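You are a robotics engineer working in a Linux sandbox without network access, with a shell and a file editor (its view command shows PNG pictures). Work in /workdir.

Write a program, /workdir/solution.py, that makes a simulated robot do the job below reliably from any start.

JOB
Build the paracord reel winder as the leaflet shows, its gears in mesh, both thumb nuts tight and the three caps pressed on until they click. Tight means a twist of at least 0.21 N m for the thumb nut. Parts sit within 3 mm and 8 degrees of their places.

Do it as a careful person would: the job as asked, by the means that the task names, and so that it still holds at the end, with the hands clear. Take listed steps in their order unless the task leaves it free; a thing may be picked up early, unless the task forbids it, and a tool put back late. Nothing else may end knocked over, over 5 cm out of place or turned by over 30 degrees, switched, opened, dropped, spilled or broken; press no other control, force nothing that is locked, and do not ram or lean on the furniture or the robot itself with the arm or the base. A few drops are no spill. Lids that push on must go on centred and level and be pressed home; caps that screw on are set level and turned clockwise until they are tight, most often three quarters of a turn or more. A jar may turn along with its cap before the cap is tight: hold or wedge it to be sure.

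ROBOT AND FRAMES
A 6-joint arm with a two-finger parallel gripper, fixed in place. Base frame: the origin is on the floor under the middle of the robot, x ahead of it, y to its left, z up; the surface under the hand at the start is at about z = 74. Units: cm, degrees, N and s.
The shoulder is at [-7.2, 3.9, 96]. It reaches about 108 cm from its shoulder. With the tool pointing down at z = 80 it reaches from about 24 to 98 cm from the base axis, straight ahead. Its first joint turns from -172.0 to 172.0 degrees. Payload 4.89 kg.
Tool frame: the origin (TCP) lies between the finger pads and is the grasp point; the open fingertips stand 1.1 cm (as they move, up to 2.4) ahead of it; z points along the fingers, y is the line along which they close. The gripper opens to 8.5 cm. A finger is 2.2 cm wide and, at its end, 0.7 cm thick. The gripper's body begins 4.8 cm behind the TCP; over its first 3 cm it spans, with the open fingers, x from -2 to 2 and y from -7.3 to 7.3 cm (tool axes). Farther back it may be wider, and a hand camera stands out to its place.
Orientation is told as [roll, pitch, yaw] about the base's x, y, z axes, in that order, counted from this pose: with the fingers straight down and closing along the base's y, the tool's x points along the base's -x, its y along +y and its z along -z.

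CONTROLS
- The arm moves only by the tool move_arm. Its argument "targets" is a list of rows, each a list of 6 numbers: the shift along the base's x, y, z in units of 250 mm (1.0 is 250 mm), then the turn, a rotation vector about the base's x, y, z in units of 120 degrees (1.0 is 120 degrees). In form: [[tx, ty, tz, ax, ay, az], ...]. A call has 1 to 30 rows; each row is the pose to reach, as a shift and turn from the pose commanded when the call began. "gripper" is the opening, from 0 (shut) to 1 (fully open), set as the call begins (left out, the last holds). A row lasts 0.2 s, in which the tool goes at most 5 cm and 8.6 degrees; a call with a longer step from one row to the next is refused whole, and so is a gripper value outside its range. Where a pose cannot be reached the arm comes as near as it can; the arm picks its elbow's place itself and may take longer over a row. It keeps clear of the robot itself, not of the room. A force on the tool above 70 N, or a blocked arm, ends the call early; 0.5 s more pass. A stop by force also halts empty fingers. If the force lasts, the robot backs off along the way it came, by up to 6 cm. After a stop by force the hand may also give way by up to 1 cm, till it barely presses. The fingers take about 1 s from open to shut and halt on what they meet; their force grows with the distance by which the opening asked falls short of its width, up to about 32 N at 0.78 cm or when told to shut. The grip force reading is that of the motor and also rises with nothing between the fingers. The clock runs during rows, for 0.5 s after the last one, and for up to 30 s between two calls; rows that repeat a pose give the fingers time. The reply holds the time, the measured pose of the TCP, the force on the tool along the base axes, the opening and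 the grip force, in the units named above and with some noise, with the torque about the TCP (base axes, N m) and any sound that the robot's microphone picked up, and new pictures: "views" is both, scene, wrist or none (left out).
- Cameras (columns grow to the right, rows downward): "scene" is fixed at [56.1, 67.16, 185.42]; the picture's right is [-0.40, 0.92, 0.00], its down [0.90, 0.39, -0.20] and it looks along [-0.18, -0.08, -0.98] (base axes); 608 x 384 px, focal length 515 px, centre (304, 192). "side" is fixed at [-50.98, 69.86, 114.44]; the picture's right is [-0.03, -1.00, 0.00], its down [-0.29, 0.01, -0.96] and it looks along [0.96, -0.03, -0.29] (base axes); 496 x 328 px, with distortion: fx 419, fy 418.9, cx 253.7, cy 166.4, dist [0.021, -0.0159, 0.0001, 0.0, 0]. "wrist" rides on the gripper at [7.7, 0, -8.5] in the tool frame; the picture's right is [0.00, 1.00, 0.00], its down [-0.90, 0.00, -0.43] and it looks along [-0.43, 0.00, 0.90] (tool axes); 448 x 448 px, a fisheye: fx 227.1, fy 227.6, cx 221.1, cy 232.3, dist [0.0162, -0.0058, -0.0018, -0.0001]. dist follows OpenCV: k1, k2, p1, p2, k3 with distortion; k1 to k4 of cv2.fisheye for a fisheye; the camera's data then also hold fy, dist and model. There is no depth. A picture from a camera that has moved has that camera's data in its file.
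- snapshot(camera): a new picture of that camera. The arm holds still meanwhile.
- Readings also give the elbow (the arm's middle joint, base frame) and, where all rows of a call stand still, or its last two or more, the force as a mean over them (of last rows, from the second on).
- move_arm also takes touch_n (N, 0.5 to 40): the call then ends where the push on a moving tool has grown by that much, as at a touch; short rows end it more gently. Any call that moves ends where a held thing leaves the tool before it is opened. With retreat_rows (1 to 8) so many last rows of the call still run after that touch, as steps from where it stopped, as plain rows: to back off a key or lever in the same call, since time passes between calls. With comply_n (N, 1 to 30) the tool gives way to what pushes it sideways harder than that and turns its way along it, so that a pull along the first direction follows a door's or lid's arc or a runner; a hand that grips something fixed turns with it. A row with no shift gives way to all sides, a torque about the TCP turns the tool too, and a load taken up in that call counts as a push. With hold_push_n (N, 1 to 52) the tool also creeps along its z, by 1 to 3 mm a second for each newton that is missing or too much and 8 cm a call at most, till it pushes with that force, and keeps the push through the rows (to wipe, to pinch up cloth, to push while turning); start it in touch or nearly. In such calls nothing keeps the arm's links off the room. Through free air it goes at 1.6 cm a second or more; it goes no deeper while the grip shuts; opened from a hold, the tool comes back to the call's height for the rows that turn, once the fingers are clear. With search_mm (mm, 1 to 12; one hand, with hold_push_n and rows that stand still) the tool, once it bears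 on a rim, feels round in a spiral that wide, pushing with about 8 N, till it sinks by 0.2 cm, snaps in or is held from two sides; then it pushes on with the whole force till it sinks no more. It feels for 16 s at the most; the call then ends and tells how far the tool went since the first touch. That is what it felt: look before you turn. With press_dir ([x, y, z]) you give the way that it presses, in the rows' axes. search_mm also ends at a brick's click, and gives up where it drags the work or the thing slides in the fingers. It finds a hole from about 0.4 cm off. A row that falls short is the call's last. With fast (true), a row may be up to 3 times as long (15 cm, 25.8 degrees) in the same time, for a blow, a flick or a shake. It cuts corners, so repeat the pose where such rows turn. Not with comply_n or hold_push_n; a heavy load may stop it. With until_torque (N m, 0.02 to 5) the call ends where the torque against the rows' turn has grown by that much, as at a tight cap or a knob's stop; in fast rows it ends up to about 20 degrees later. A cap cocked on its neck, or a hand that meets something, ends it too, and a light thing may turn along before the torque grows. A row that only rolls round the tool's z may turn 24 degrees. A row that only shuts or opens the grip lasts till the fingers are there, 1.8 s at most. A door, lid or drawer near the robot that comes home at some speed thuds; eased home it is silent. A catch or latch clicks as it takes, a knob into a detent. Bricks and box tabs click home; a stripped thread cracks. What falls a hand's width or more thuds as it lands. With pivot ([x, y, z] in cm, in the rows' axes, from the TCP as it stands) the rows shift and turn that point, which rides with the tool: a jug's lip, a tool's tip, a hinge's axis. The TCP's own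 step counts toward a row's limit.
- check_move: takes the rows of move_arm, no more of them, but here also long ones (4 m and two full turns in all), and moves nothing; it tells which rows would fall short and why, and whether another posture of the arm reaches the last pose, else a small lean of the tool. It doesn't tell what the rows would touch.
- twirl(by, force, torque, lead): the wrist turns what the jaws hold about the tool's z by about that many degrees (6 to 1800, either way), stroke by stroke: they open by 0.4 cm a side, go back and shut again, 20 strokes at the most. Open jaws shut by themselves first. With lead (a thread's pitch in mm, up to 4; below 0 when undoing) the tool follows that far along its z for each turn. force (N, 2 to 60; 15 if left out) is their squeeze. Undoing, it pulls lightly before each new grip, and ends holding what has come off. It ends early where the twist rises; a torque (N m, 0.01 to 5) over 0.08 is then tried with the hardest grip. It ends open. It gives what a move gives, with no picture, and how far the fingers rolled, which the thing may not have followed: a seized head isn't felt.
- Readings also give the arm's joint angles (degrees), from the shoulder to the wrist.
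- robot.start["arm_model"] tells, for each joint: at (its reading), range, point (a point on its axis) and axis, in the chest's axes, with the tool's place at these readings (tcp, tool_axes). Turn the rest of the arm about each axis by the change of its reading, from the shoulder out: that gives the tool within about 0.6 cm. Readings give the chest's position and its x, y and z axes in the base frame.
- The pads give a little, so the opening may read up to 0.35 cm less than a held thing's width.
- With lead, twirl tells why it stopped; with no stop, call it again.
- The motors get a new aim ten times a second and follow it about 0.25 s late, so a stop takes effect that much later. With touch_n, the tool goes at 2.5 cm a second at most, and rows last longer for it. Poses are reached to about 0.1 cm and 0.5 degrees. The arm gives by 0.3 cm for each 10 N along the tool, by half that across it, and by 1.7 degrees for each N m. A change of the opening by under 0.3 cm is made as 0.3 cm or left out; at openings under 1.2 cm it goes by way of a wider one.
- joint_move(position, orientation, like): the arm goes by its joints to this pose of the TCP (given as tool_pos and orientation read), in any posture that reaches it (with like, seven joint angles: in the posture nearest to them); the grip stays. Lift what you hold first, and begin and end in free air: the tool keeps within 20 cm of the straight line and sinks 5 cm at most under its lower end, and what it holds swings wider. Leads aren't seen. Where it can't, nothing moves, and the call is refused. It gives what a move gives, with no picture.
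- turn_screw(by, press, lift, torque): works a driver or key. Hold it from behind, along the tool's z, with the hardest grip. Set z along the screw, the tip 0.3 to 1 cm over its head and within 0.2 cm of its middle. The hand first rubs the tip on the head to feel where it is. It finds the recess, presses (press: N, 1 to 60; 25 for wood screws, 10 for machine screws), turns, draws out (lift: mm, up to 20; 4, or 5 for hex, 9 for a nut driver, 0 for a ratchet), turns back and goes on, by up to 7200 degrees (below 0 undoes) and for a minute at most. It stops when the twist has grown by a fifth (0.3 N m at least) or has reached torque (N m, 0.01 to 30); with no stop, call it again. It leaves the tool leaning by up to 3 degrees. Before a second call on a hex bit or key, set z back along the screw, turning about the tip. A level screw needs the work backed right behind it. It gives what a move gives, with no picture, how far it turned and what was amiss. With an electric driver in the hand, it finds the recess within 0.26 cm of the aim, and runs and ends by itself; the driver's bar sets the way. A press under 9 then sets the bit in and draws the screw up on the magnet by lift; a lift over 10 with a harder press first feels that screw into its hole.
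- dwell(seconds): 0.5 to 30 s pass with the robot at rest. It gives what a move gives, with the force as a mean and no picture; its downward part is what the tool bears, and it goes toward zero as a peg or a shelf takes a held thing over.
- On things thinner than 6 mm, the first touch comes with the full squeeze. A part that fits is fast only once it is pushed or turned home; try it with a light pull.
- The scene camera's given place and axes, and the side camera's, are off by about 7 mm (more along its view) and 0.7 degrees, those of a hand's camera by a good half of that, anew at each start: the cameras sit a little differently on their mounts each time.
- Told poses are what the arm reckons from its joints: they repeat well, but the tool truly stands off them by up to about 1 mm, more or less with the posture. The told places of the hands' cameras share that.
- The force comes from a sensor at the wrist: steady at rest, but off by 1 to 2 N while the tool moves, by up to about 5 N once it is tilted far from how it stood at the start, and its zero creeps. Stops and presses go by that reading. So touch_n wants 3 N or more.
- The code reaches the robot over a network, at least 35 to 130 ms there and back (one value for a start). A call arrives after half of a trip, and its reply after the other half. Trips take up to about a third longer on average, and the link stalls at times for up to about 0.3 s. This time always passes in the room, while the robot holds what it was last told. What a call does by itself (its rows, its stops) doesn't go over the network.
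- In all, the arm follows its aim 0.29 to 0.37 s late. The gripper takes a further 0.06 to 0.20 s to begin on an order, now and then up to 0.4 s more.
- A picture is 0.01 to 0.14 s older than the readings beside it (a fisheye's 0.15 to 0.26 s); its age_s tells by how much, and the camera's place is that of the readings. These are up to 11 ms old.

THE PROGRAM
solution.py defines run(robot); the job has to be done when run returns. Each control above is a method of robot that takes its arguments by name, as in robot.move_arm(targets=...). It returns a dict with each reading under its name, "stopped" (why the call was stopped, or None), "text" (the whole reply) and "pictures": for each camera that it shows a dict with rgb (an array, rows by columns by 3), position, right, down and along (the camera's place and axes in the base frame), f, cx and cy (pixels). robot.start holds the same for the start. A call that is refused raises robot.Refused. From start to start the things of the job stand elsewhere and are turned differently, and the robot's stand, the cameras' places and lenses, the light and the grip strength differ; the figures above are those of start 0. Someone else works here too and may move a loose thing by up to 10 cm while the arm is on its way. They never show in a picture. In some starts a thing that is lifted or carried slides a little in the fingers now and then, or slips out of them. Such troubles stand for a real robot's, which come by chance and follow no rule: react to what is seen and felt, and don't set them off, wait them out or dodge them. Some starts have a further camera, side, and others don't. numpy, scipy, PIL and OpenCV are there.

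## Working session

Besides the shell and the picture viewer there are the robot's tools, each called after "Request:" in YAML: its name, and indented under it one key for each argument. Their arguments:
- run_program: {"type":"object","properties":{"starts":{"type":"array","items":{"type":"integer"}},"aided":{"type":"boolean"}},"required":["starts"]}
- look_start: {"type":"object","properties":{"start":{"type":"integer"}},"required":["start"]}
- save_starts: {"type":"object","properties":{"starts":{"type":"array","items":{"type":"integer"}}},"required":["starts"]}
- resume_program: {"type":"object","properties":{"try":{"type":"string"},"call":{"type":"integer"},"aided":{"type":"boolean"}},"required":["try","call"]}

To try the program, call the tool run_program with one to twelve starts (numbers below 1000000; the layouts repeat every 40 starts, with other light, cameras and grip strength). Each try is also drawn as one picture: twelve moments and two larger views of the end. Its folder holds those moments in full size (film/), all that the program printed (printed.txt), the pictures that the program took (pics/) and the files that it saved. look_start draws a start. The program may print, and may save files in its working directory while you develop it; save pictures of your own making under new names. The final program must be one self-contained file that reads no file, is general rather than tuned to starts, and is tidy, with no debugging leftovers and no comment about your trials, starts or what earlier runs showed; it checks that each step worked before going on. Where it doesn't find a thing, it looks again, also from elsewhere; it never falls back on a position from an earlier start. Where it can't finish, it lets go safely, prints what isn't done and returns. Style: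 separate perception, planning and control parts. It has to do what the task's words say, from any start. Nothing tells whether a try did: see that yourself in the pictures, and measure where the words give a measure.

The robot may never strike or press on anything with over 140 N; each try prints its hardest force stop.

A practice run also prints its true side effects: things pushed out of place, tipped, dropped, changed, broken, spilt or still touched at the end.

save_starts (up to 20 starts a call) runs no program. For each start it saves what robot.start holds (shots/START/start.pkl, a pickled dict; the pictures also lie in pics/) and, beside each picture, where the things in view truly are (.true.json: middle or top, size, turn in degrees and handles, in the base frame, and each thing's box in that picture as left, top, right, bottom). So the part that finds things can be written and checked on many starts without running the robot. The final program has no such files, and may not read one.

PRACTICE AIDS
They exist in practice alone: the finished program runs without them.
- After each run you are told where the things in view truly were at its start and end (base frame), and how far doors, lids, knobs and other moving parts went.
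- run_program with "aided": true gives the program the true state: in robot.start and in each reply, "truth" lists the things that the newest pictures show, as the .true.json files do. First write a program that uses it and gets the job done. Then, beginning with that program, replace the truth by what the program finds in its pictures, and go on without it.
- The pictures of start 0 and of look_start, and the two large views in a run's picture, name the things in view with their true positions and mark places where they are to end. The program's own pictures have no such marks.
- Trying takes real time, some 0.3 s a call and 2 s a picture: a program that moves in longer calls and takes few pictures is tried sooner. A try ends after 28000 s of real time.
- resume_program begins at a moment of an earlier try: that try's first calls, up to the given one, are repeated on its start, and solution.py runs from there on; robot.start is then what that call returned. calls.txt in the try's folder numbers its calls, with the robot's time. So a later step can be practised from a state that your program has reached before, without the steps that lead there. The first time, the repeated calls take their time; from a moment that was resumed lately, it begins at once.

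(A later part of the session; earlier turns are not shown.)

```bash
cd /workdir && cat src/35_parts.py
```

```text
# ----------------------------------------------------------------------------------------------
# Perception: the base and the parts
# ----------------------------------------------------------------------------------------------

# Yellowness, saturation and brightness, each in units of how much the wood varies in it.
COLOUR_AXES = np.array([(-14.5, 8.2, 0.0), (3.3, 5.8, 0.0), (0.0, 0.0, 2.9)])
FAINT_LIKENESS, LEAST_LIKENESS, SURE_LIKENESS = 0.26, 0.35, 0.45
SURE_EVIDENCE, LEAST_SUPPORT = 28.0, 0.45
SEARCH_ORDER = (PLATE, LARGE_GEAR, SMALL_GEAR, MIDDLE_GEAR, REEL, CRANK, GUIDE, NUT, CAP, PILLAR, BUSH)


class Scene:
    """What is known of the work place."""

    def __init__(self, table):
        self.table, self.leaflet, self.base = table, None, None
        self.loose = []      # parts on the table
        self.built = {}      # step: its part's pose on the base
        self.lost = []       # parts that have to be found again, as they were last known
        self.stands = []     # (shape, pose) of what a part has lain on

    def take_up(self, part):
        self.loose.remove(part)
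        if part.stocked and part.kind.stand:
            self.stands.append((part.kind.stand, part.frame))

    def raise_all(self, height):
        """Corrects the height of the table and of all that is on it."""
        self.table.frame, self.leaflet, self.base = (shifted(frame, height * UP) for frame in (self.table.frame, self.leaflet, self.base))
        for part in self.loose:
            part.frame = shifted(part.frame, height * UP)

    def assembly(self, without=None):
        """The base and what is on it, as (shape, pose) pairs."""
        base = [] if self.base is None or without is BASE else [(BASE.shape, self.base)]
        return base + [(step.kind.shape, self.base @ frame) for step, frame in self.built.items() if step is not without]

    def things(self, without=None):
        loose = [(part.shape, part.frame) for part in self.loose if part is not without]
        return self.assembly(without) + loose + self.stands

    def screens(self, without=None):
        """All that may hide something."""
        return [(leaflet_shape(), leaflet_sheet(self.leaflet))] + self.things(without)

    def bare(self, points):
        """Which points lie over the table, but not over the leaflet or the base."""
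        x, y, _ = np.moveaxis(carry(inverse(self.leaflet), points), -1, 0)
        free = (self.table.inset(points) > -0.5) & ((np.abs(x) > LEAFLET_WIDTH / 2 + 0.3) | (y < -0.3))
        x, y, _ = np.moveaxis(carry(inverse(self.base), points), -1, 0)
        return free & ((np.abs(x) > BASE_LENGTH / 2) | (np.abs(y) > BASE_WIDTH / 2))

    def wood(self, view):
        """The colour of the table in this view."""
        if view.wood is None:
            points = self.table.cells(2.0, 2.0).reshape(-1, 3)
            points = points[self.bare(points) & view.shows(points, self.screens())]
            nearest = points[np.argsort(np.linalg.norm(points - view.eye, axis=1))[:400]]
            view.wood = np.median(sample(view.colour, view.project(nearest)), 0) if len(nearest) else np.zeros(3)
        return view.wood


def square_cells(centre, reach, step):
    return grid(*(np.arange(-reach, reach, step) + c for c in centre[:2]), centre[2])


def find_base(views, scene):
    """The base: a grey rectangle on the wood, with its white label on the -y side."""
    table = scene.table
    points = square_cells(table.frame[:3, 3] + BASE_TOP * UP, table.radius, 0.5)
    redness = mean_seen(colours_at(views, points, scene.screens()[:1]))[..., 0].astype(np.float32)
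    redness[table.inset(points) < 0] = np.nan
    score, frame = best_rectangle(-redness, points[0, 0], 0.5, np.array([BASE_LENGTH, BASE_WIDTH]) / 2, 0.8)
    if score < 0.1:
        return None
    label = grid(np.arange(LABEL[0], LABEL[1], 0.25), np.arange(LABEL[2] + 0.3, LABEL[3], 0.25), BASE_TOP).reshape(-1, 3)
    frames = [shifted(turned(frame, (0, 0, turn)), -BASE_TOP * UP) for turn in (0, 180)]
    return max(frames, key=lambda option: np.nan_to_num(mean_seen(colours_at(views, carry(option, label))[..., 2].ravel())))


def fit_mount(views, base):
    """How the hand camera sits on its mount, and the base's exact pose, from views of the base."""
    def place(values, view):
        view.remount(values[3:])
        return slide(base, values)

    values, support = align(BASE.shape, views, place, (1, 1, 3) + (0.5,) * 6, reaches=(9, 7, 5, 4, 3, 2, 1.5, 1.5))
    return values[3:], slide(base, values), support


def fit_base(views, scene):
    """The base's exact pose from close views of it, and the share of its edges found."""
    values, support = align(BASE.shape, views, lambda values, _: slide(scene.base, values), (1, 1, 3),
                            (9, 7, 5, 4, 3, 2, 1.5), scene.screens(BASE))
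    return slide(scene.base, values), support


def tint_match(contrast, tints):
    """About 1 where a contrast has one of these tints, about 0 where it has none or another one."""
    contrast, tints = contrast @ COLOUR_AXES.T, tints @ COLOUR_AXES.T
    strengths = np.linalg.norm(tints, axis=1)
    amount = np.maximum(contrast @ tints.T, 0.0) / strengths ** 2
    purity = amount * strengths / (np.linalg.norm(contrast, axis=-1, keepdims=True) + 1e-6)
    return (np.tanh(2.0 * amount) * purity ** 2).max(-1)


def tint_map(views, scene, points):
    """The points' colours against the wood's, from the views that look most nearly down on them."""
    total, weights = np.zeros(points.shape), np.full(points.shape[:-1] + (1,), 1e-12)
    bare = scene.bare(points)
    for view in views:
        way = view.eye - points
        distance = np.linalg.norm(way, axis=-1)
        seen = bare & (way[..., 2] > 0.5 * distance)
        seen[seen] = view.shows(points[seen], scene.screens()[:1] + scene.assembly())
        if seen.any():
            weight = (way[seen, 2:] / distance[seen, None]) ** 6 / distance[seen, None] ** 2
            total[seen] += weight * (sample(view.colour, view.project(points[seen])) - scene.wood(view))
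            weights[seen] += weight
    return (total / weights).astype(np.float32)


def ring_mean(image, inner, outer, step):
    ticks = np.arange(-math.ceil(outer / step), math.ceil(outer / step) + 1) * step
    radius = np.hypot(*np.meshgrid(ticks, ticks))
    kernel = np.clip(np.minimum(radius - inner, outer - radius) / step + 0.5, 0.0, 1.0)
    return cv2.filter2D(image, -1, kernel / kernel.sum())


def covers(part, points, margin):
    """Which points lie over or under a loose part."""
    return part.shape.lies_over(part.frame, points - 10.0 * UP, margin)


def likely_places(kind, tints, points, known):
    """Poses at which a level map of tints may show this kind of part, the most likely first."""
    step, (inner, outer, z) = points[0, 1, 0] - points[0, 0, 0], kind.face
    if kind.oblong:
        yellowness = np.clip(tints @ COLOUR_AXES[0] / (COLOUR_AXES[0] @ kind.tints[0]), -0.5, 1.0).astype(np.float32)
        for part in known:
            yellowness[covers(part, points, 0.6)] = 0.0
        _, frame = best_rectangle(0.25 * yellowness[::2, ::2], points[0, 0], 2 * step, np.array(kind.oblong), 0.5)
        return [] if frame is None else [shifted(frame, -z * UP)]
    rim = 1.53 if kind is CRANK else kind.radius
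    contrast = ring_mean(tints, inner, outer, step) - ring_mean(tints, rim + 0.1, rim + 0.7, step)
    merit = (tint_match(contrast, kind.tints) * np.linalg.norm(contrast @ COLOUR_AXES.T, axis=-1) ** 0.5).astype(np.float32)
    peaks = (merit > 0.1) & (merit == cv2.dilate(merit, np.ones((7, 7))))
    spots = points[peaks][np.argsort(-merit[peaks])]
    for part in known:
        spots = spots[~covers(part, spots, 0.6 * rim)]
    return [pose(spot - z * UP) for spot in spots[:24]]


def face_points(part):
    """Points at which a view from above shows the part's colour."""
    if part.fallen or part.kind is GUIDE and not part.stocked:
        body = part.kind.shape.solids()[0]
        return carry(part.frame, 0.7 * body + 0.3 * body.mean(0))
    inner, outer, z = part.kind.face
    return carry(part.frame, [radius * heading(yaw) + z * UP for radius in np.linspace(inner, outer, 3) for yaw in range(0, 360, 30)])


def best_views(part, views, screens, count=3):
    """The nearest views that show most of this part."""
    face = face_points(part)
    clear = [view for view in views if view.shows(face, screens).mean() > 0.55]
    return sorted(clear, key=lambda view: np.linalg.norm(view.eye - face[0]) + gap(view.eye, face[0]))[:count]


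def edge_scores(shape, frame, views, screens, shifts=np.zeros((1, 3))):
    """How clearly the views show the shape's edges after each of these small shifts, from 0 to 1."""
    found, possible = np.zeros(len(shifts)), 1e-9
    for view in views:
        edges = edges_in_view(shape, frame, view, screens)
        if len(edges):
            pixels = view.project(carry(frame, edges[:, :3]) + shifts[:, None])
            found += view.edge_strength(pixels, outline(edges, frame, view)[1]) @ edges[:, 6]
            possible += edges[:, 6].sum()
    return found / possible


def colour_match(part, views, scene):
    tints = np.array([np.median(sample(view.colour, view.project(face_points(part))), 0) - scene.wood(view) for view in views])
    return tint_match(tints, part.kind.tints).max()


def likeness(part, views, scene, screens):
    """How much the views look like this part, by edges and colour, from 0 to 1."""
    return edge_scores(part.shape, part.frame, views, screens)[0] * math.sqrt(colour_match(part, views, scene))


def sharp_edges(shape, frame, view, screens=()):
    """The length (px) of the edges in the view that this pose fits sharply; it can be compared between poses."""
    edges = edges_in_view(shape, frame, view, screens)
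    if not len(edges):
        return 0.0
    pixels, normals = outline(edges, frame, view)
    offset, clearness = view.nearest_edges(pixels, normals, 1.5)
    overlap = np.exp(-((pixels[:, None] - pixels) ** 2).sum(-1) / 1.5 ** 2).sum(1)
    return ((clearness * np.exp(-(offset / 0.7) ** 2) - 0.12) / overlap).sum()


def evidence(part, views, scene, screens):
    """How much speaks for this part in this pose, by edges and colour; a long part has to show more edges."""
    views = best_views(part, views, screens, 4)
    if not views:
        return 0.0
    edges = sum(sharp_edges(part.shape, part.frame, view, screens) for view in views)
    return edges * math.sqrt(colour_match(part, views, scene)) / max(1.0, part.kind.height / 3.5)


def best_shift(part, views, screens, reach, turns=(0.0,)):
    """The part moved a little, in one of these turns, to where it fits the edges best."""
    ticks = np.arange(-reach, reach + 0.01, 0.1)
    shifts, best = grid(ticks, ticks).reshape(-1, 3), (-1.0, part.frame)
    for turn in turns:
        option = turned(part.frame, (0, 0, turn), part.middle)
        scores = edge_scores(part.shape, option, views, screens, shifts)
        if scores.max() > best[0]:
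            best = scores.max(), shifted(option, shifts[scores.argmax()])
    return part.at(best[1])


def has_heading(part):
    """Whether the part looks different when it is turned about the upright."""
    return bool(part.kind.period) or 30 < tilt_of(part.frame) < 170


def fit_part(part, views, scene, screens, reach=0.5, turns=(0.0,), look_alikes=(0.0,)):
    """The part where the views show it near this pose, and its likeness there; None if they do not show the place."""
    views = best_views(part, views, screens)
    if not views:
        return None, 0.0
    screens = [screen for screen in screens if gap(screen[1][:3, 3], part.position) < 30]
    if reach > 1.5:
        part, reach = best_shift(part, views, screens, reach), 0.5
    part = best_shift(part, views, screens, reach, turns)
    values, _ = align(part.shape, views, lambda values, _: slide(part.frame, values, part.middle),
                      (0.3, 0.3, 3.0 if has_heading(part) else 1e-3), screens=screens)
    part = best_shift(part.at(slide(part.frame, values, part.middle)), views, screens, 0.0, look_alikes)
    return part, likeness(part, views, scene, screens)


def find_parts(kinds, views, scene, centre, reach):
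    """Parts of these kinds (one for each entry) that lie ready round this point and are not yet known."""
    maps, found = {}, []
    for kind in sorted(set(kinds), key=SEARCH_ORDER.index):
        level, wanted, fits = round(kind.rest + kind.face[2], 1), kinds.count(kind), []
        known, screens = scene.loose + found, scene.screens() + [(part.shape, part.frame) for part in found]
        if level not in maps:
            points = square_cells((*centre[:2], scene.table.z + level), reach, 0.2)
            maps[level] = tint_map(views, scene, points), points
        for frame in likely_places(kind, *maps[level], known):
            part, score = fit_part(Part(kind, frame, True), views, scene, screens,
                                   {REEL: 2.4, PLATE: 1.2}.get(kind, 0.5), kind.turns, kind.look_alikes)
            if score > LEAST_LIKENESS and not any(covers(other, part.position[None], 0.5)[0] for other in known):
                if all(gap(part.position, other.position) > 1.0 for _, other in fits):
                    fits.append((score, part))
            if sum(score > SURE_LIKENESS for score, _ in fits) >= wanted:
                break
        found += [part for _, part in sorted(fits, key=lambda fit: -fit[0])[:wanted]]
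    return found


def rough_scores(shape, frame, places, views, screens):
    """How well the shape's outline from above, moved from the origin to each place, fits the blurred views."""
    edges = shape.visible(1e3 * frame[2, :3])
    edges = edges[::1 + len(edges) // 60]
    found, seen = np.zeros(len(places)), np.full(len(places), 1e-9)
    for view in views:
        near = np.linalg.norm(places[:, :2] - view.eye[:2], axis=1) < 0.8 * (view.eye[2] - places[:, 2])
        near[near] = view.shows(places[near] + 0.7 * UP, screens)
        if near.any():
            normals = outline(edges, shifted(frame, places[near].mean(0)), view)[1]
            pixels = view.project((carry(frame, edges[:, :3]) + places[near, None]).astype(np.float32))
            found[near] += view.edge_strength(pixels, normals, 1.3) @ edges[:, 6] / edges[:, 6].sum()
            seen[near] += 1
    return found / seen


def known_edges(view, scene):
    """The points at which this view shows edges of what is known, the base's label among them."""
    label = grid(np.arange(LABEL[0], LABEL[1], 0.3), np.arange(LABEL[2], LABEL[3], 0.3), BASE_TOP).reshape(-1, 3)
    seen = [carry(frame, edges_in_view(shape, frame, view)[:, :3]) for shape, frame in scene.screens()]
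    return np.vstack([carry(scene.base, label), *seen])


def find_fallen(kind, places, views, scene):
    """The best evidence of a part of this kind that rests in any way at one of these places, and that part."""
    screens, found = scene.screens(), [(0.0, None)]
    views = [view.ignoring(known_edges(view, scene)) for view in views]
    for tilt, rest in kind.rests():
        step = min(15, round(30 / max(kind.radius, kind.height / 2)))
        yaws = range(0, 360, step) if 0 < tilt < 180 else range(0, min(kind.period, 360) or 1, step)
        scores = np.array([rough_scores(kind.shape, upright(0, 0, 0, yaw) @ rest, places, views, screens) for yaw in yaws])
        for _ in range(5):
            turn, index = np.unravel_index(scores.argmax(), scores.shape)
            near = np.linalg.norm(places - places[index], axis=1) < 1.5
            scores[np.ix_(np.abs(wrap(np.array(yaws) - yaws[turn])) < 90, near)] = 0.0
            part = Part(kind, upright(*places[index], yaws[turn]) @ rest)
            part, _ = fit_part(part, views, scene, screens, 0.3, (-step / 3, 0, step / 3) if len(yaws) > 1 else (0,),
                               (0,) if tilt else kind.look_alikes)
            if part:
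                found.append((evidence(part, views, scene, screens), part))
    return max(found, key=lambda option: option[0])


def find_on_pin(step, views, scene):
    """The best evidence that a step's part has come down on its pin or slot, at any height, and that part."""
    kind, screens, found = step.kind, scene.screens(), [(0.0, None)]
    for height in np.arange(0.0, step.entry - step.z, 0.25):
        part = Part(kind, scene.base @ shifted(step.seat, height * UP))
        part, score = fit_part(part, views, scene, screens, 0.1, *([] if kind.oblong else [kind.turns, kind.look_alikes]))
        if score > LEAST_LIKENESS:
            found.append((evidence(part, views, scene, screens), part))
    return max(found, key=lambda option: option[0])


def is_seated(step, view, scene):
    """Whether a view shows a step's part on its seat, or a nut on top of its stud."""
    part = Part(step.kind, scene.base @ shifted(step.seat, NUT_TRAVEL * UP * (step.kind is NUT)))
    return fit_part(part, [view], scene, scene.screens(), 0.1, (-6, 0, 6) if step.kind.period else (0,))[1] > FAINT_LIKENESS


def has_moved(part, view, scene):
    """Whether a near view shows that a loose part is no longer where it was."""
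    way = view.eye - part.position
    if way[2] < gap(view.eye, part.position) or way[2] > 35:
        return False
    fitted, score = fit_part(part, [view], scene, scene.screens(part), 0.3)
    return fitted is not None and score < FAINT_LIKENESS


def assembly_edges(view, scene, screens):
    """The edges in this view of the base and of the parts that cannot turn out of place on it, in the base's frame."""
    shape = Shape()
    fixed = [(step, step.kind, seat) for step, seat in scene.built.items() if step.kind is PLATE or not step.kind.period]
    for item, kind, seat in [(BASE, BASE, pose())] + fixed:
        edges = edges_in_view(kind.shape, scene.base @ seat, view, scene.screens(item) + screens)
        shape.add(carry(seat, edges[:, :3]), edges[:, 3:6] @ seat[:3, :3].T, edges[:, 6] * (1.0 if kind is BASE else 0.4))
    return shape


def refit_base(view, scene, screens=()):
    """The base's pose as this view shows it; None if it is not within a few millimetres of where it was."""
    shape = assembly_edges(view, scene, list(screens))

    def fitted(start):
        values, support = align(shape, [view], lambda values, _: slide(start, values), (0.3, 0.3, 0.7), (5, 3, 2, 1.5))
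        return sharp_edges(shape, slide(start, values), view), support, slide(start, values)

    score, support, here = fitted(scene.base)
    shifts = grid(*2 * [np.arange(-2.0, 2.01, 0.1)]).reshape(-1, 3)
    rival, _, there = fitted(shifted(scene.base, shifts[edge_scores(shape, scene.base, [view], (), shifts).argmax()]))
    return here if support > LEAST_SUPPORT and (rival < 1.08 * score or gap(here[:3, 3], there[:3, 3]) < 0.2) else None


def fit_held(kind, held, view):
    """A held part's pose in the tool frame, taking its height for granted; None if it has slid or tipped."""
    frame, ahead = view.tool @ held, heading(yaw_of(view.tool))
    pads = carry(view.tool, (finger_reach(view.opening) - 0.7) * UP)
    spins = kind.period and kind is not GUIDE

    def fitted(shift=(0.0, 0.0, 0.0), spin=0.0, tip=0.0):
        def place(values, _=None):
            return turned(slide(shifted(frame, shift), values[:3] + spin * UP), (tip + values[3]) * view.tool[:3, 1], pads)

        values, _ = align(kind.shape, [view], place, (0.15, 0.1, 3.0 if spins else 1e-3, 5.0 if tip else 1e-3), (4, 2.5, 1.5))
        return sharp_edges(kind.shape, place(values), view) - 0.15 * abs(spin), place(values)

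    score, best = max((fitted(spin=spin) for spin in ((0, -6, 6, -12, 12) if spins else (0,))), key=lambda fit: fit[0])
    shifts = [*np.outer((-1.0, -0.7, -0.4, 0.4, 0.7, 1.0), ahead), *np.outer((-0.5, -1.0, -1.6), UP)]
    slid = [rival - 4.5 for rival, there in map(fitted, shifts) if np.linalg.norm(there[:3, 3] - best[:3, 3]) > 0.25]
    tipped = [rival - 10.0 for rival, there in (fitted(tip=tip) for tip in (-22, -11, 11, 22)) if tilt_of(inverse(best) @ there) > 9]
    return inverse(view.tool) @ best if max(slid + tipped) < 1.2 * score else None
```

```bash
cd /workdir && cat src/60_control.py src/25_kit.py; cat dev/dbg.py dev/inject.py dev/lg.sh
```

```text
# ----------------------------------------------------------------------------------------------
# Control: moving the arm
# ----------------------------------------------------------------------------------------------

STROKE = 90.0        # the turn of one stroke on a nut
ARM_GIVE = 0.03      # how far the arm gives along the tool for each newton


class Trouble(Exception):
    """Something did not go as planned."""


def steps_between(start, goal, stride, swing=8.0):
    """Poses from start (left out) to goal, at most `stride` cm and `swing` degrees apart."""
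    shift, turn = goal[:3, 3] - start[:3, 3], rotation_vector(goal[:3, :3] @ start[:3, :3].T)
    count = max(1, math.ceil(np.linalg.norm(shift) / stride), math.ceil(np.linalg.norm(turn) / swing))
    return [turned(shifted(start, shift * share), turn * share) for share in np.arange(1, count + 1) / count]


def rolls(tool, angle, swing):
    """Poses that roll the tool about its own axis, clockwise as seen from behind, at most `swing` degrees apart."""
    count = max(1, math.ceil(abs(angle) / swing))
    return [turned(tool, angle * share * tool[:3, 2]) for share in np.arange(1, count + 1) / count]


class Arm:
    """The robot's arm, moved by poses of the tool, with its latest readings."""

    def __init__(self, robot):
        self.robot = robot
        self.mount = np.zeros(6)
        self.heard = ""
        self.free_push = 0.0
        self.load_width = 0.0    # the opening round what the fingers are meant to hold
        self._read(robot.start)
        self.aim = self.tool

    def _read(self, reply):
        self.reply = reply
        self.tool = pose(reply["tool_pos"], Rotation.from_euler("xyz", reply["orientation"], degrees=True).as_matrix() @ TOOL_DOWN)
        self.opening = min(max(reply["grip_width"], 0.0), FULL_OPENING)
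        self.push = reply.get("mean force", reply["force"])[2] - self.free_push
        self.stopped = reply["stopped"] or ""
        self.heard += f" {reply.get('heard', '')}"

    def _call(self, poses, views="none", **options):
        """One call through these poses.  Rows count from the aim, which the readings keep in check."""
        rows = [np.r_[(tool[:3, 3] - self.aim[:3, 3]) / 25.0, rotation_vector(tool[:3, :3] @ self.aim[:3, :3].T) / 120.0].tolist()
                for tool in poses]
        try:
            self._read(self.robot.move_arm(targets=rows, views=views, **options))
        except self.robot.Refused as refusal:
            raise Trouble(f"a move was refused: {refusal}") from refusal
        shift = self.tool[:3, 3] - poses[-1][:3, 3]
        turn = rotation_vector(self.tool[:3, :3] @ poses[-1][:3, :3].T)
        yielded = self.stopped or "hold_push_n" in options
        if yielded or np.linalg.norm(shift[:2]) > 0.3 or np.linalg.norm(turn) > 1.5:
            self.aim = shifted(self.tool, -ARM_GIVE * max(0.0, self.push - 2.0) * UP)
        elif abs(self.push) < 2.5:
            self.aim = turned(shifted(poses[-1], 0.3 * shift), 0.3 * turn)
        else:
            self.aim = poses[-1]
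        if not yielded and np.linalg.norm(shift) > 2.0:
            self.stopped = "it fell short"
        if self.load_width and (self.opening < self.load_width - 0.6 or "left the tool" in self.stopped):
            raise Trouble("the part has slipped")

    def follow(self, route, stride=4.5, settle=1, views="none", **options):
        """Goes through these poses; tells whether it got to the end without a stop."""
        poses = [self.aim]
        for tool in route:
            if not np.allclose(tool, poses[-1], atol=0.01):
                poses += steps_between(poses[-1], tool, stride)
        poses = poses[1:] + poses[-1:] * max(settle, len(poses) == 1)
        while poses:
            poses, count = steps_between(self.aim, poses[0], 4.8, 8.3) + poses[1:], 1
            while count < min(len(poses), 30) and np.trace(poses[count][:3, :3] @ self.aim[:3, :3].T) > -0.9:
                count += 1
            batch, poses = poses[:count], poses[count:]
            self._call(batch, "none" if poses else views, **options)
            if self.stopped:
                return False
        return True

    def tare(self):
        """Takes the present force reading as that of a hand in free air."""
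        self.free_push += self.push
        self.push = 0.0

    def rise(self, height, stride=1.0, **options):
        return self.follow([shifted(self.aim, height * UP)], stride, **options)

    def sink(self, depth, force, stride=0.2):
        """Goes slowly down; tells whether it got there without a push of this force."""
        return self.follow([shifted(self.aim, -depth * UP)], stride, 2, touch_n=force)

    def ease_off(self):
        """Takes away the push on what is under the hand."""
        if self.push > 3.0:
            self.rise(ARM_GIVE * self.push)

    def bear_down(self, force, poses, **options):
        """Pushes straight down with this force through these poses."""
        self._call(poses, hold_push_n=float(np.clip(force + self.free_push, 1.0, 52.0)), press_dir=[0, 0, -1], **options)

    def give_way(self):
        """Pushes down and lets a chamfer lead the held part in."""
        self.bear_down(8.0, [self.aim] * 8, comply_n=1.5)

    def feel_round(self):
        """Feels in a spiral for the hole."""
        self.bear_down(8.0, [self.aim] * 10, search_mm=3.0)

    def wiggle(self, about, angle):
        """Turns to and fro about the upright through a point, with a light push."""
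        shares = np.sin(np.linspace(0.0, 2 * math.pi, 29))
        self.bear_down(5.0, [turned(self.aim, (0, 0, angle * share), about) for share in shares])

    def stroke(self, end, opening, torque, swing):
        """Turns back open, then clockwise to the end pose with the fingers shut; tells whether the twist rose to `torque`."""
        ahead = wrap(yaw_of(self.aim) - yaw_of(end))
        centring = steps_between(self.aim, turned(end, ahead * UP), 1.0)
        back = rolls(centring[-1], ahead - STROKE, 23.0)
        self._call([self.aim, *centring, *back, back[-1]], gripper=opening / FULL_OPENING)
        self._call([self.aim, *rolls(self.aim, STROKE, swing)], gripper=0.0, until_torque=torque)
        return "torque" in self.stopped

    def rub_round(self, force, angle, torque):
        """Turns clockwise while pushing down; tells whether the twist rose to `torque`."""
        self.bear_down(force, [self.aim] * 10)
        self.bear_down(force, rolls(self.aim, angle, 3.0), until_torque=torque)
        return "torque" in self.stopped

    def grip(self, opening, views="none"):
        self.load_width = 0.0
        self._call([self.aim] * 2, views, gripper=min(1.0, opening / FULL_OPENING))

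    def view(self):
        """The hand camera's picture from the latest call, or a new one."""
        if "wrist" not in self.reply["pictures"]:
            self._call([self.aim], "wrist")
        return View(self.reply["pictures"]["wrist"], self.tool, self.opening, self.mount)

    def scene_view(self):
        return View(self.robot.snapshot(camera="scene")["pictures"]["scene"])
# ----------------------------------------------------------------------------------------------
# The kit: its parts and their places, as the leaflet shows them
# ----------------------------------------------------------------------------------------------

BASE_LENGTH, BASE_WIDTH, BASE_TOP = 30.5, 9.0, 1.35
PIN_X = (-12.95, -7.365, -1.585, 2.973, 9.444)
PIN_TOP = (6.8, 8.22, 6.87, 10.87, 6.8)
SLOT_X = 13.43
LABEL = (-7.29, 3.78, -4.38, -3.04)
PLATE_HALF = (12.8, 2.0)
BASE_TOUCH, PLATE_PRESSES = (13.0, -2.5), (-10.3, 6.4)     # bare places for the fingertips
NUT_TRAVEL = 0.76
GUIDE_EYE = np.array([(-0.2, -0.95, 7.0), (0.2, 0.95, 8.9)])


def base_shape():
    x, y = BASE_LENGTH / 2, BASE_WIDTH / 2
    shape = Shape(0.2).frame(-x, x, -y, y, BASE_TOP).frame(-x, x, -y, y, 0.0, 0.3).block(-x, x, -y, y, 0, BASE_TOP)
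    shape.frame(*LABEL, BASE_TOP, 0.5).frame(SLOT_X - 0.23, SLOT_X + 0.23, -0.64, 0.64, BASE_TOP)
    for pin, top in zip(PIN_X, PIN_TOP):
        shape.drum(0.38, BASE_TOP, top - 0.1, pin)
    return shape


def tube_shape(radius, height):
    shape = Shape(0.1).ring(radius, height).ring(0.42, height).drum(radius, 0, height)
    return shape.ring(radius, 0.0, weight=0.4).ring(0.42, 0.0)


def nut_shape():
    shape = Shape(0.1).ring(1.36, 1.38).ring(0.44, 1.38).ring(1.36, 0.55, weight=0.5).drum(1.36, 0.55, 1.38)
    return shape.ring(0.8, 0.05).ring(0.8, 0.55).ring(0.44, 0.05).drum(0.8, 0.05, 0.55, weight=0)


def cap_shape():
    shape = Shape(0.1).ring(0.96, 1.4, weight=0.3).ring(1.18, 1.05).ring(1.18, 0.0, weight=0.5).ring(0.5, 0.0)
    return shape.drum(1.18, 0, 1.05).drum(0.96, 1.05, 1.4, weight=0)


def gear_shape(teeth, root, tip, hub, squared):
    shape = Shape().drum(tip, 0, 1.0, weight=0).drum(1.03, 1.0, hub).ring(1.03, hub).ring(0.43, 0.0)
    for index, z, side in itertools.product(range(teeth), (0.0, 1.0), (-1, 1)):
        shape.line(*carry(upright(0, 0, z, 360 * index / teeth), [(root, 0.25 * side, 0), (tip, 0.11 * side, 0)]))
    if not squared:
        return shape.ring(0.43, hub)
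    shape.frame(-0.66, 0.66, -0.66, 0.66, 4.7).ring(0.43, 4.7).posts(0.66, 0.66, hub, 4.7, 0.3)
    return shape.block(-0.66, 0.66, -0.66, 0.66, hub, 4.7)


def plate_shape():
    x, y = PLATE_HALF
    shape = Shape(0.15).frame(-x, x, -y, y, 0.8).block(-x, x, -y, y, 0, 0.8).ring(0.555, 0.8, -8.41)
    for x, radius in ((-11.2, 0.43), (-5.6, 1.1), (0.175, 0.43), (4.74, 1.1), (11.2, 0.43)):
        shape.ring(radius, 0.8, x)
    return shape


def reel_shape():
    shape = Shape().ring(3.1, 4.1).ring(3.1, 0.3, weight=0.5).frame(-0.72, 0.72, -0.72, 0.72, 4.1, 2.0)
    return shape.drum(3.1, 3.8, 4.1, weight=0).drum(3.1, 0, 0.3, weight=0).drum(1.43, 0.3, 3.8)


def crank_shape():
    shape = Shape().ring(1.53, 1.4).ring(1.53, 0.0, weight=0.4).drum(1.53, 0, 1.4).frame(-0.71, 0.71, -0.71, 0.71, 1.4)
    shape.drum(0.81, 0.73, 3.6, -3.78, weight=0.4).ring(0.52, 4.0, -3.78, weight=0.3).block(-4.5, -1, -0.75, 0.75, 0, 0.73)
    for y, z in itertools.product((-0.75, 0.75), (0.0, 0.73)):
        shape.line((-1.4, y, z), (-4.5, y, z))
    return shape.drum(0.55, 3.6, 4.0, -3.78, weight=0)


def guide_shape():
    shape = Shape().drum(0.44, 1.35, 7.0).drum(0.76, 0.9, 1.35).ring(0.76, 1.35).ring(0.76, 0.9, weight=0.5)
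    shape.block(-0.18, 0.18, -0.58, 0.58, 0, 0.9).frame(-0.18, 0.18, -0.58, 0.58, 0).posts(0.18, 0.58, 0, 0.9)
    shape.clear.append(GUIDE_EYE)
    for radius in (0.58, 0.95):
        eye = [(0.0, radius * x, 7.9 + radius * y) for x, y, _ in map(heading, range(0, 360, 20))]
        for index, corner in enumerate(eye):
            shape.line(eye[index - 1], corner)
    return shape


def holder_shape():
    """The wooden block in which the cord guide stands."""
    return Shape().frame(-2.8, 2.8, -2.8, 2.8, 0.95).block(-2.8, 2.8, -2.8, 2.8, -0.5, 0.95)


def sticks_shape():
    """The wooden sticks on which the bridge plate lies."""
    return Shape().block(-8.3, -6.3, -3.2, 3.2, -1.2, 0).block(6.3, 8.3, -3.2, 3.2, -1.2, 0).block(-7, 7, -1, 1, -1.2, 0)


@dataclass(eq=False)
class Kind:
    """A kind of part."""
    name: str
    shape: Shape
    radius: float
    height: float
    face: tuple = ()           # inner radius, outer radius and height of a ring of even colour
    tints: tuple = ()          # how that colour may show against the table's wood
    width: float = 0.0         # where the fingers take it
    tips: tuple = ()           # heights of the fingertips over its foot, the best first
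    period: int = 0            # the turn after which it looks the same; 0 if it is round
    oblong: tuple = ()         # half the length and width of its face, if that is a rectangle
    turns: tuple = (0,)        # the turns to try when looking for it
    look_alikes: tuple = (0,)  # further turns after which it looks nearly the same
    rest: float = 0.0          # height of its foot while it lies ready
    stand: Shape = None        # what it then lies on, if not the table
    wiggles: tuple = ()        # the turns to and fro that bring it into line with its seat
    tilts: tuple = (0,)        # the tilts about its y axis in which it can rest on a table
    spins: tuple = ()          # its turns about its own axis in these tilts, where they matter
    slack: float = 3.0         # how far from the first of these it may be let go, to fall into it
    waists: tuple = ()         # (x, z, width) of the places at which it can be taken when fallen

    def __post_init__(self):
        self.lying = self.shape + self.stand if self.stand else self.shape

    def rests(self):
        """The poses in which it can rest, with its middle over the origin and its lowest point at z = 0."""
        for tilt, spin in itertools.zip_longest(self.tilts, self.spins, fillvalue=0):
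            frame = pose(axes=rotation((0, tilt, 0))) @ upright(0, 0, -self.height / 2, spin)
            yield tilt, shifted(frame, -carry(frame, np.vstack(self.shape.solids()))[:, 2].min() * UP)


BRASS = [(-0.07, 0.5, 0.05), (-0.32, -0.15, 0.7)]     # in plain light and in glare
STEEL, BLACK, WHITE = [(-0.33, -0.4, 0.55)], [(-0.29, -0.41, -0.5)], [(-0.33, -0.4, 0.7)]
BLUE, RED, YELLOW = [(-0.82, -1.23, -0.4)], [(0.98, -0.4, -0.2)], [(-0.19, 0.75, 0.45)]
ORANGE, PALE_WOOD = [(0.6, 0.2, 0.3)], [(-0.08, 0.05, 0.3)]
BASE = Kind("base", base_shape(), 15.9, max(PIN_TOP))
BUSH = Kind("bush", tube_shape(0.89, 0.87), 0.9, 0.87, (0.5, 0.8, 0.87), BRASS, 1.8, (0.2,),
            tilts=(0, 90), waists=((0, 0.45, 1.8),), slack=40)
PILLAR = Kind("pillar", tube_shape(0.9, 3.4), 0.9, 3.4, (0.5, 0.8, 3.4), STEEL, 1.8, (1.0, 2.1),
              tilts=(0, 90), waists=((0, 1.9, 1.8), (0, 2.6, 1.8)), slack=6)
NUT = Kind("thumb nut", nut_shape(), 1.4, 1.4, (0.6, 1.25, 1.4), BRASS, 2.78, (0.3,),
           tilts=(0, 90, 180), waists=((0, 0.95, 2.78),), slack=15)
CAP = Kind("cap", cap_shape(), 1.2, 1.4, (0.0, 1.0, 1.4), BLACK, 2.36, (0.25,),
           tilts=(0, 90, 180), waists=((0, 0.6, 2.36),), slack=30)
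SMALL_GEAR = Kind("small gear", gear_shape(12, 1.5, 2.04, 3.45, True), 2.05, 4.7, (0.7, 1.5, 1.0), BLUE,
                  2.07, (1.8, 2.3), period=90, turns=range(0, 30, 4), look_alikes=range(0, 90, 30),
                  wiggles=(12, 20), tilts=(0, 109), waists=((0, 2.6, 2.07),), slack=30)
MIDDLE_GEAR = Kind("middle gear", gear_shape(18, 2.4, 2.97, 2.4, False), 3.0, 2.4, (1.2, 2.4, 1.0), WHITE,
                   2.07, (1.25,), period=20, turns=range(0, 20, 3),
                   wiggles=(12, 20, 20), tilts=(0, 144, 180), waists=((0, 0.5, 5.9),), slack=55)
LARGE_GEAR = Kind("large gear", gear_shape(20, 2.7, 3.25, 3.45, True), 3.25, 4.7, (1.2, 2.7, 1.0), RED,
                  2.07, (1.3, 2.0), period=90, turns=range(0, 18, 3), look_alikes=range(0, 90, 18),
                  wiggles=(12, 20, 20), tilts=(0, 124), waists=((0, 2.8, 2.07),), slack=40)
PLATE = Kind("bridge plate", plate_shape(), 13.0, 0.8, (0.6, 1.8, 0.8), YELLOW,
             4.0, (-0.7, 0.0, 0.15), period=360, oblong=PLATE_HALF, turns=(-2, 0, 2, 178, 180, 182),
             rest=1.2, stand=sticks_shape(), wiggles=(1.5, 1.5))
REEL = Kind("reel", reel_shape(), 3.1, 4.1, (1.2, 2.9, 4.1), ORANGE,
            6.2, (1.2, 2.0), period=90, turns=range(0, 90, 9),
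            wiggles=(12, 25, 35), tilts=(0, 90), waists=((0, 3.9, 6.2),), slack=25)
CRANK = Kind("crank", crank_shape(), 4.6, 4.0, (0.9, 1.4, 1.4), BLACK,
             3.08, (0.25,), period=360, turns=range(0, 360, 6), wiggles=(12, 25, 35),
             tilts=(0, 90, 90), spins=(0, 101, -101), waists=((-3.78, 2.8, 1.62), (-3.78, 3.2, 1.62)), slack=15)
GUIDE = Kind("cord guide", guide_shape(), 4.0, 8.9, (1.2, 2.7, 0.95), PALE_WOOD + STEEL + BLACK,
             0.94, (4.6, 5.3, 5.9, 3.9, 3.2, 2.4), period=180, oblong=(2.8, 2.8), turns=(-4, 0, 4), look_alikes=(0, 90),
             rest=0.5, stand=holder_shape(), wiggles=(10, 15), tilts=(93.4, 88.4), spins=(0, 90), slack=60,
             waists=tuple((0, z, 0.94) for z in (4.4, 5.2, 3.6, 6.0)))


@dataclass(eq=False)
class Step:
    """A part's place on the base, and the height of its foot where it first meets pin or slot."""
    kind: Kind
    x: float
    z: float
    entry: float
    yaw: float = 0.0

    @property
    def seat(self):
        return upright(self.x, 0, self.z, self.yaw)

    @property
    def leeway(self):
        """How far over its seat the part may stay when it is let go: a nut is yet to be turned down, a cap to be pressed."""
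        return {NUT: NUT_TRAVEL + 0.22, CAP: 0.5}.get(self.kind, 0.3)


def on_pin(kind, pin, z, yaw=0.0):
    return Step(kind, PIN_X[pin], z, PIN_TOP[pin], yaw)


STEPS = [on_pin(BUSH, 1, 1.38), on_pin(BUSH, 2, 1.38), on_pin(BUSH, 3, 1.38),
         on_pin(SMALL_GEAR, 3, 2.28), on_pin(MIDDLE_GEAR, 2, 2.28, 10.0), on_pin(LARGE_GEAR, 1, 2.28),
         on_pin(PILLAR, 0, 1.38), on_pin(PILLAR, 4, 1.38),
         Step(PLATE, (PIN_X[0] + PIN_X[4]) / 2, 4.8, max(PIN_TOP)),
         on_pin(NUT, 0, 5.6), on_pin(NUT, 4, 5.6),
         on_pin(REEL, 3, 5.76), on_pin(CRANK, 1, 5.76, 90.0),
         on_pin(CAP, 1, PIN_TOP[1] - 0.86), on_pin(CAP, 2, PIN_TOP[2] - 0.86), on_pin(CAP, 3, PIN_TOP[3] - 0.86),
         Step(GUIDE, SLOT_X, 0.42, BASE_TOP)]


@dataclass(eq=False)
class Part:
    """A loose part; `stocked` while it is still on the holder or sticks in which it came."""
    kind: Kind
    frame: np.ndarray
    stocked: bool = False

    @property
    def shape(self):
        return self.kind.lying if self.stocked else self.kind.shape

    @property
    def position(self):
        return self.frame[:3, 3]

    @property
    def middle(self):
        return carry(self.frame, self.kind.height / 2 * UP)

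    @property
    def fallen(self):
        return tilt_of(self.frame) > 30

    def at(self, frame):
        return Part(self.kind, frame, self.stocked)
import pickle, time, traceback
np.set_printoptions(precision=2,suppress=True,linewidth=200)
LOG=open('log.txt','w'); REC=[]; STATE={}; EVENTS=[]
def log(*a): print(*a,file=LOG,flush=True)
def short(r):
    if isinstance(r,np.ndarray) and r.shape==(4,4): return '%s/%.1f'%(r[:3,3],yaw_of(r))+('/t%.0f'%tilt_of(r) if 3<tilt_of(r)<177 else '')
    if isinstance(r,(float,np.floating)): return '%.2f'%r
    if isinstance(r,(tuple,list)): return '('+','.join(short(x) for x in r[:4])+')'
    if isinstance(r,Part): return r.kind.name+short(r.frame)+('/flip' if tilt_of(r.frame)>177 else '')
    if isinstance(r,Kind): return r.name
    if isinstance(r,Step): return '%s@%.1f'%(r.kind.name,r.x)
    if isinstance(r,Grasp): return 'G[c%.1f lean%.0f yaw%.0f o%.1f]'%(r.cost,lean_of(r.tool),yaw_of(r.tool),r.opening)
    if isinstance(r,Move): return short((r.part,r.grasp,r.release,r.to_seat))
    if isinstance(r,Release): return 'R[c%.1f %s]'%(r.cost,short(r.frame))
    if isinstance(r,(View,Scene,Shape)): return '_'
    return str(r)
def spy(owner,name,args=True):
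    f=owner[name] if isinstance(owner,dict) else getattr(owner,name)
    def g(*a,**k):
        shown=a if isinstance(owner,dict) else a[1:]; t=time.time()
        try: r=f(*a,**k)
        except (Trouble,Impasse) as e:
            if not hasattr(e,'seen'): e.seen=1; log('  !',name,e,'#%d'%STATE['n']); EVENTS.extend(['%s#%d'%(str(e).replace('the ','')[:40],STATE['n'])]*(str(e)!='drop'))
            raise
        b=STATE['b']; A=b.arm; extra=''
        if not isinstance(owner,dict):
            extra='t%.0f #%d F%.1f w%.2f %s'%(A.reply['time_s'],STATE.get('n',0),A.push,A.opening,'S' if A.stopped else '')
            if b.hand.part: extra+=' foot%s'%carry(inverse(b.scene.base),b.hand.frame[:3,3])
        if name in('search','set_down','rub_round','press_cap','relocate_base','feel_round'): EVENTS.append(r.kind.name.split()[0]+'%.0f'%tilt_of(r.frame) if name=='search' else name)
        log('  ',name,short(shown) if args else '','->',short(r),extra,'(%.0fs)'%(time.time()-t) if time.time()-t>20 else ''); return r
    if isinstance(owner,dict): owner[name]=g
    else: setattr(owner,name,g)
for n in ('sink','give_way','feel_round','wiggle','rub_round'): spy(Arm,n)
for c in (Builder,Hand,Lookout):
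    for n in [n for n,f in vars(c).items() if callable(f) and n[0]!='_' and n not in('go','bring','look_at','look_over','look_round','look_along_base','review','check_hold','secure','install','let_go','press','regain','advance')]: spy(c,n,n in('complete','search'))
for n in ('fit_held','refit_base','find_fallen','find_on_pin','is_seated','fit_mount','fit_base','plan_move'): spy(globals(),n,False)
_init=Builder.__init__
def init(s,r): STATE['b']=s; _init(s,r)
Builder.__init__=init
_view=Arm.view
def view(s):
    v=_view(s); b=STATE['b']; sc=b.scene; h=b.hand
    REC.append(dict(pic=dict(s.reply['pictures']['wrist']),tool=s.tool,opening=s.opening,mount=s.mount,truth=s.reply.get('truth'),caller=traceback.extract_stack()[-2].name,n=STATE.get('n',0),
        held=h.held,part=h.part and h.part.kind.name,table=(sc.table.frame,sc.table.half),leaflet=sc.leaflet,base=sc.base,loose=[(p.kind.name,p.frame) for p in sc.loose],built=[(STEPS.index(k),f) for k,f in sc.built.items()],rests=[(s.drums,s.blocks,f) for s,f in sc.stands]))
    if h.part and s.reply.get('truth'):
        k=h.part.kind; fr=s.tool@h.held; c=carry(fr,(-1.53*(k is CRANK),0,k.height/2))
        T=[t for t in s.reply['truth'] if k.name in t['name']]
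        if T:
            t=min(T,key=lambda t:np.linalg.norm(t['centre']-c)); log('    truth-held',(t['centre']-c)@tool_axes(yaw_of(s.tool)),'%.0f'%wrap(t['yaw']-yaw_of(fr),k.period or 1),t.get('size'),t.get('tilt',''))
    return v
Arm.view=view
class Count:
    def __init__(s,r): s.r=r; s.start=r.start; s.Refused=r.Refused
    def __getattr__(s,n):
        def f(**k):
            STATE['n']=STATE.get('n',0)+1; r=getattr(s.r,n)(**k)
            if r.get('heard'): log('   heard',r['heard'],'#%d'%STATE['n'])
            if r.get('stopped') and 'as much as was asked' not in r['stopped']: log('   STOP',r['stopped'][:110],'#%d'%STATE['n'],r.get('wrist_torque'))
            if r.get('grip_force',0)>15 and 'gf' not in STATE and STATE['b'].hand.part: STATE['gf']=r['grip_force']
            if r.get('stops so far')!=STATE.get('stops') and 'tool_pos' in r: STATE['stops']=r.get('stops so far'); log('   STOPS',STATE['stops'],r.get('hardest press of base, trunk or arm so far'))
            return r
        return f
_run=run
def run(robot):
    t0=time.time()
    try: _run(Count(robot))
    except Exception: log(traceback.format_exc()); print(traceback.format_exc().splitlines()[-1][:200])
    b=STATE['b']; print('grip',STATE.get('gf'),'done',len(b.done),'sim %.0f real %.0f calls %d'%(b.arm.reply['time_s'],time.time()-t0,STATE['n']),'; '.join(EVENTS)[-700:])
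    pickle.dump(REC,open('rec.pkl','wb'))
# dev only: lets parts go in mid-carry to exercise the recovery
DROP_CHANCE=1.0
DROP_KINDS=None
_rng=None; _dropped=set(); _travel=travel
def travel(arm, scene, goal, opening=None, load=(), views="none", lowest=CARRY_HEIGHT):
    global _rng
    b=STATE['b']; key=len(b.done)
    if _rng is None: _rng=np.random.default_rng(int(abs(arm.robot.start['pictures']['scene']['rgb'].astype(int).sum())))
    if len(load) and key not in _dropped and b.hand.part.kind is STEPS[key].kind:
        _dropped.add(key)
        if (DROP_KINDS is None or b.hand.part.kind.name in DROP_KINDS) and _rng.random()<DROP_CHANCE:
            route=plan_route(relief_of(scene), arm.aim, goal, (arm.opening,)*2, load, lowest)
            n=max(1,int(len(route)*_rng.uniform(0.05,1.0))); arm.follow(route[:n]); w=arm.load_width
            log('   INJECT',b.hand.part.kind.name,carry(inverse(scene.base),b.hand.frame[:3,3])); EVENTS.append('X')
            arm.grip(w+1.0); arm.grip(0.0); raise Trouble('drop')
    _travel(arm,scene,goal,opening,load,views,lowest)
#!/bin/bash
# lg.sh RUN [from-pattern]: short log
f=$(ls -d /workdir/runs/$1*|head -1)/log.txt
grep -v "^   \(lower\|hover\|aim_at\|refit_base\|fit_held\|recognise\) \|^    \|is_seated  -> True" $f | cut -c1-${W:-170} | sed -n "/${2:-.}/,\$p"
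```

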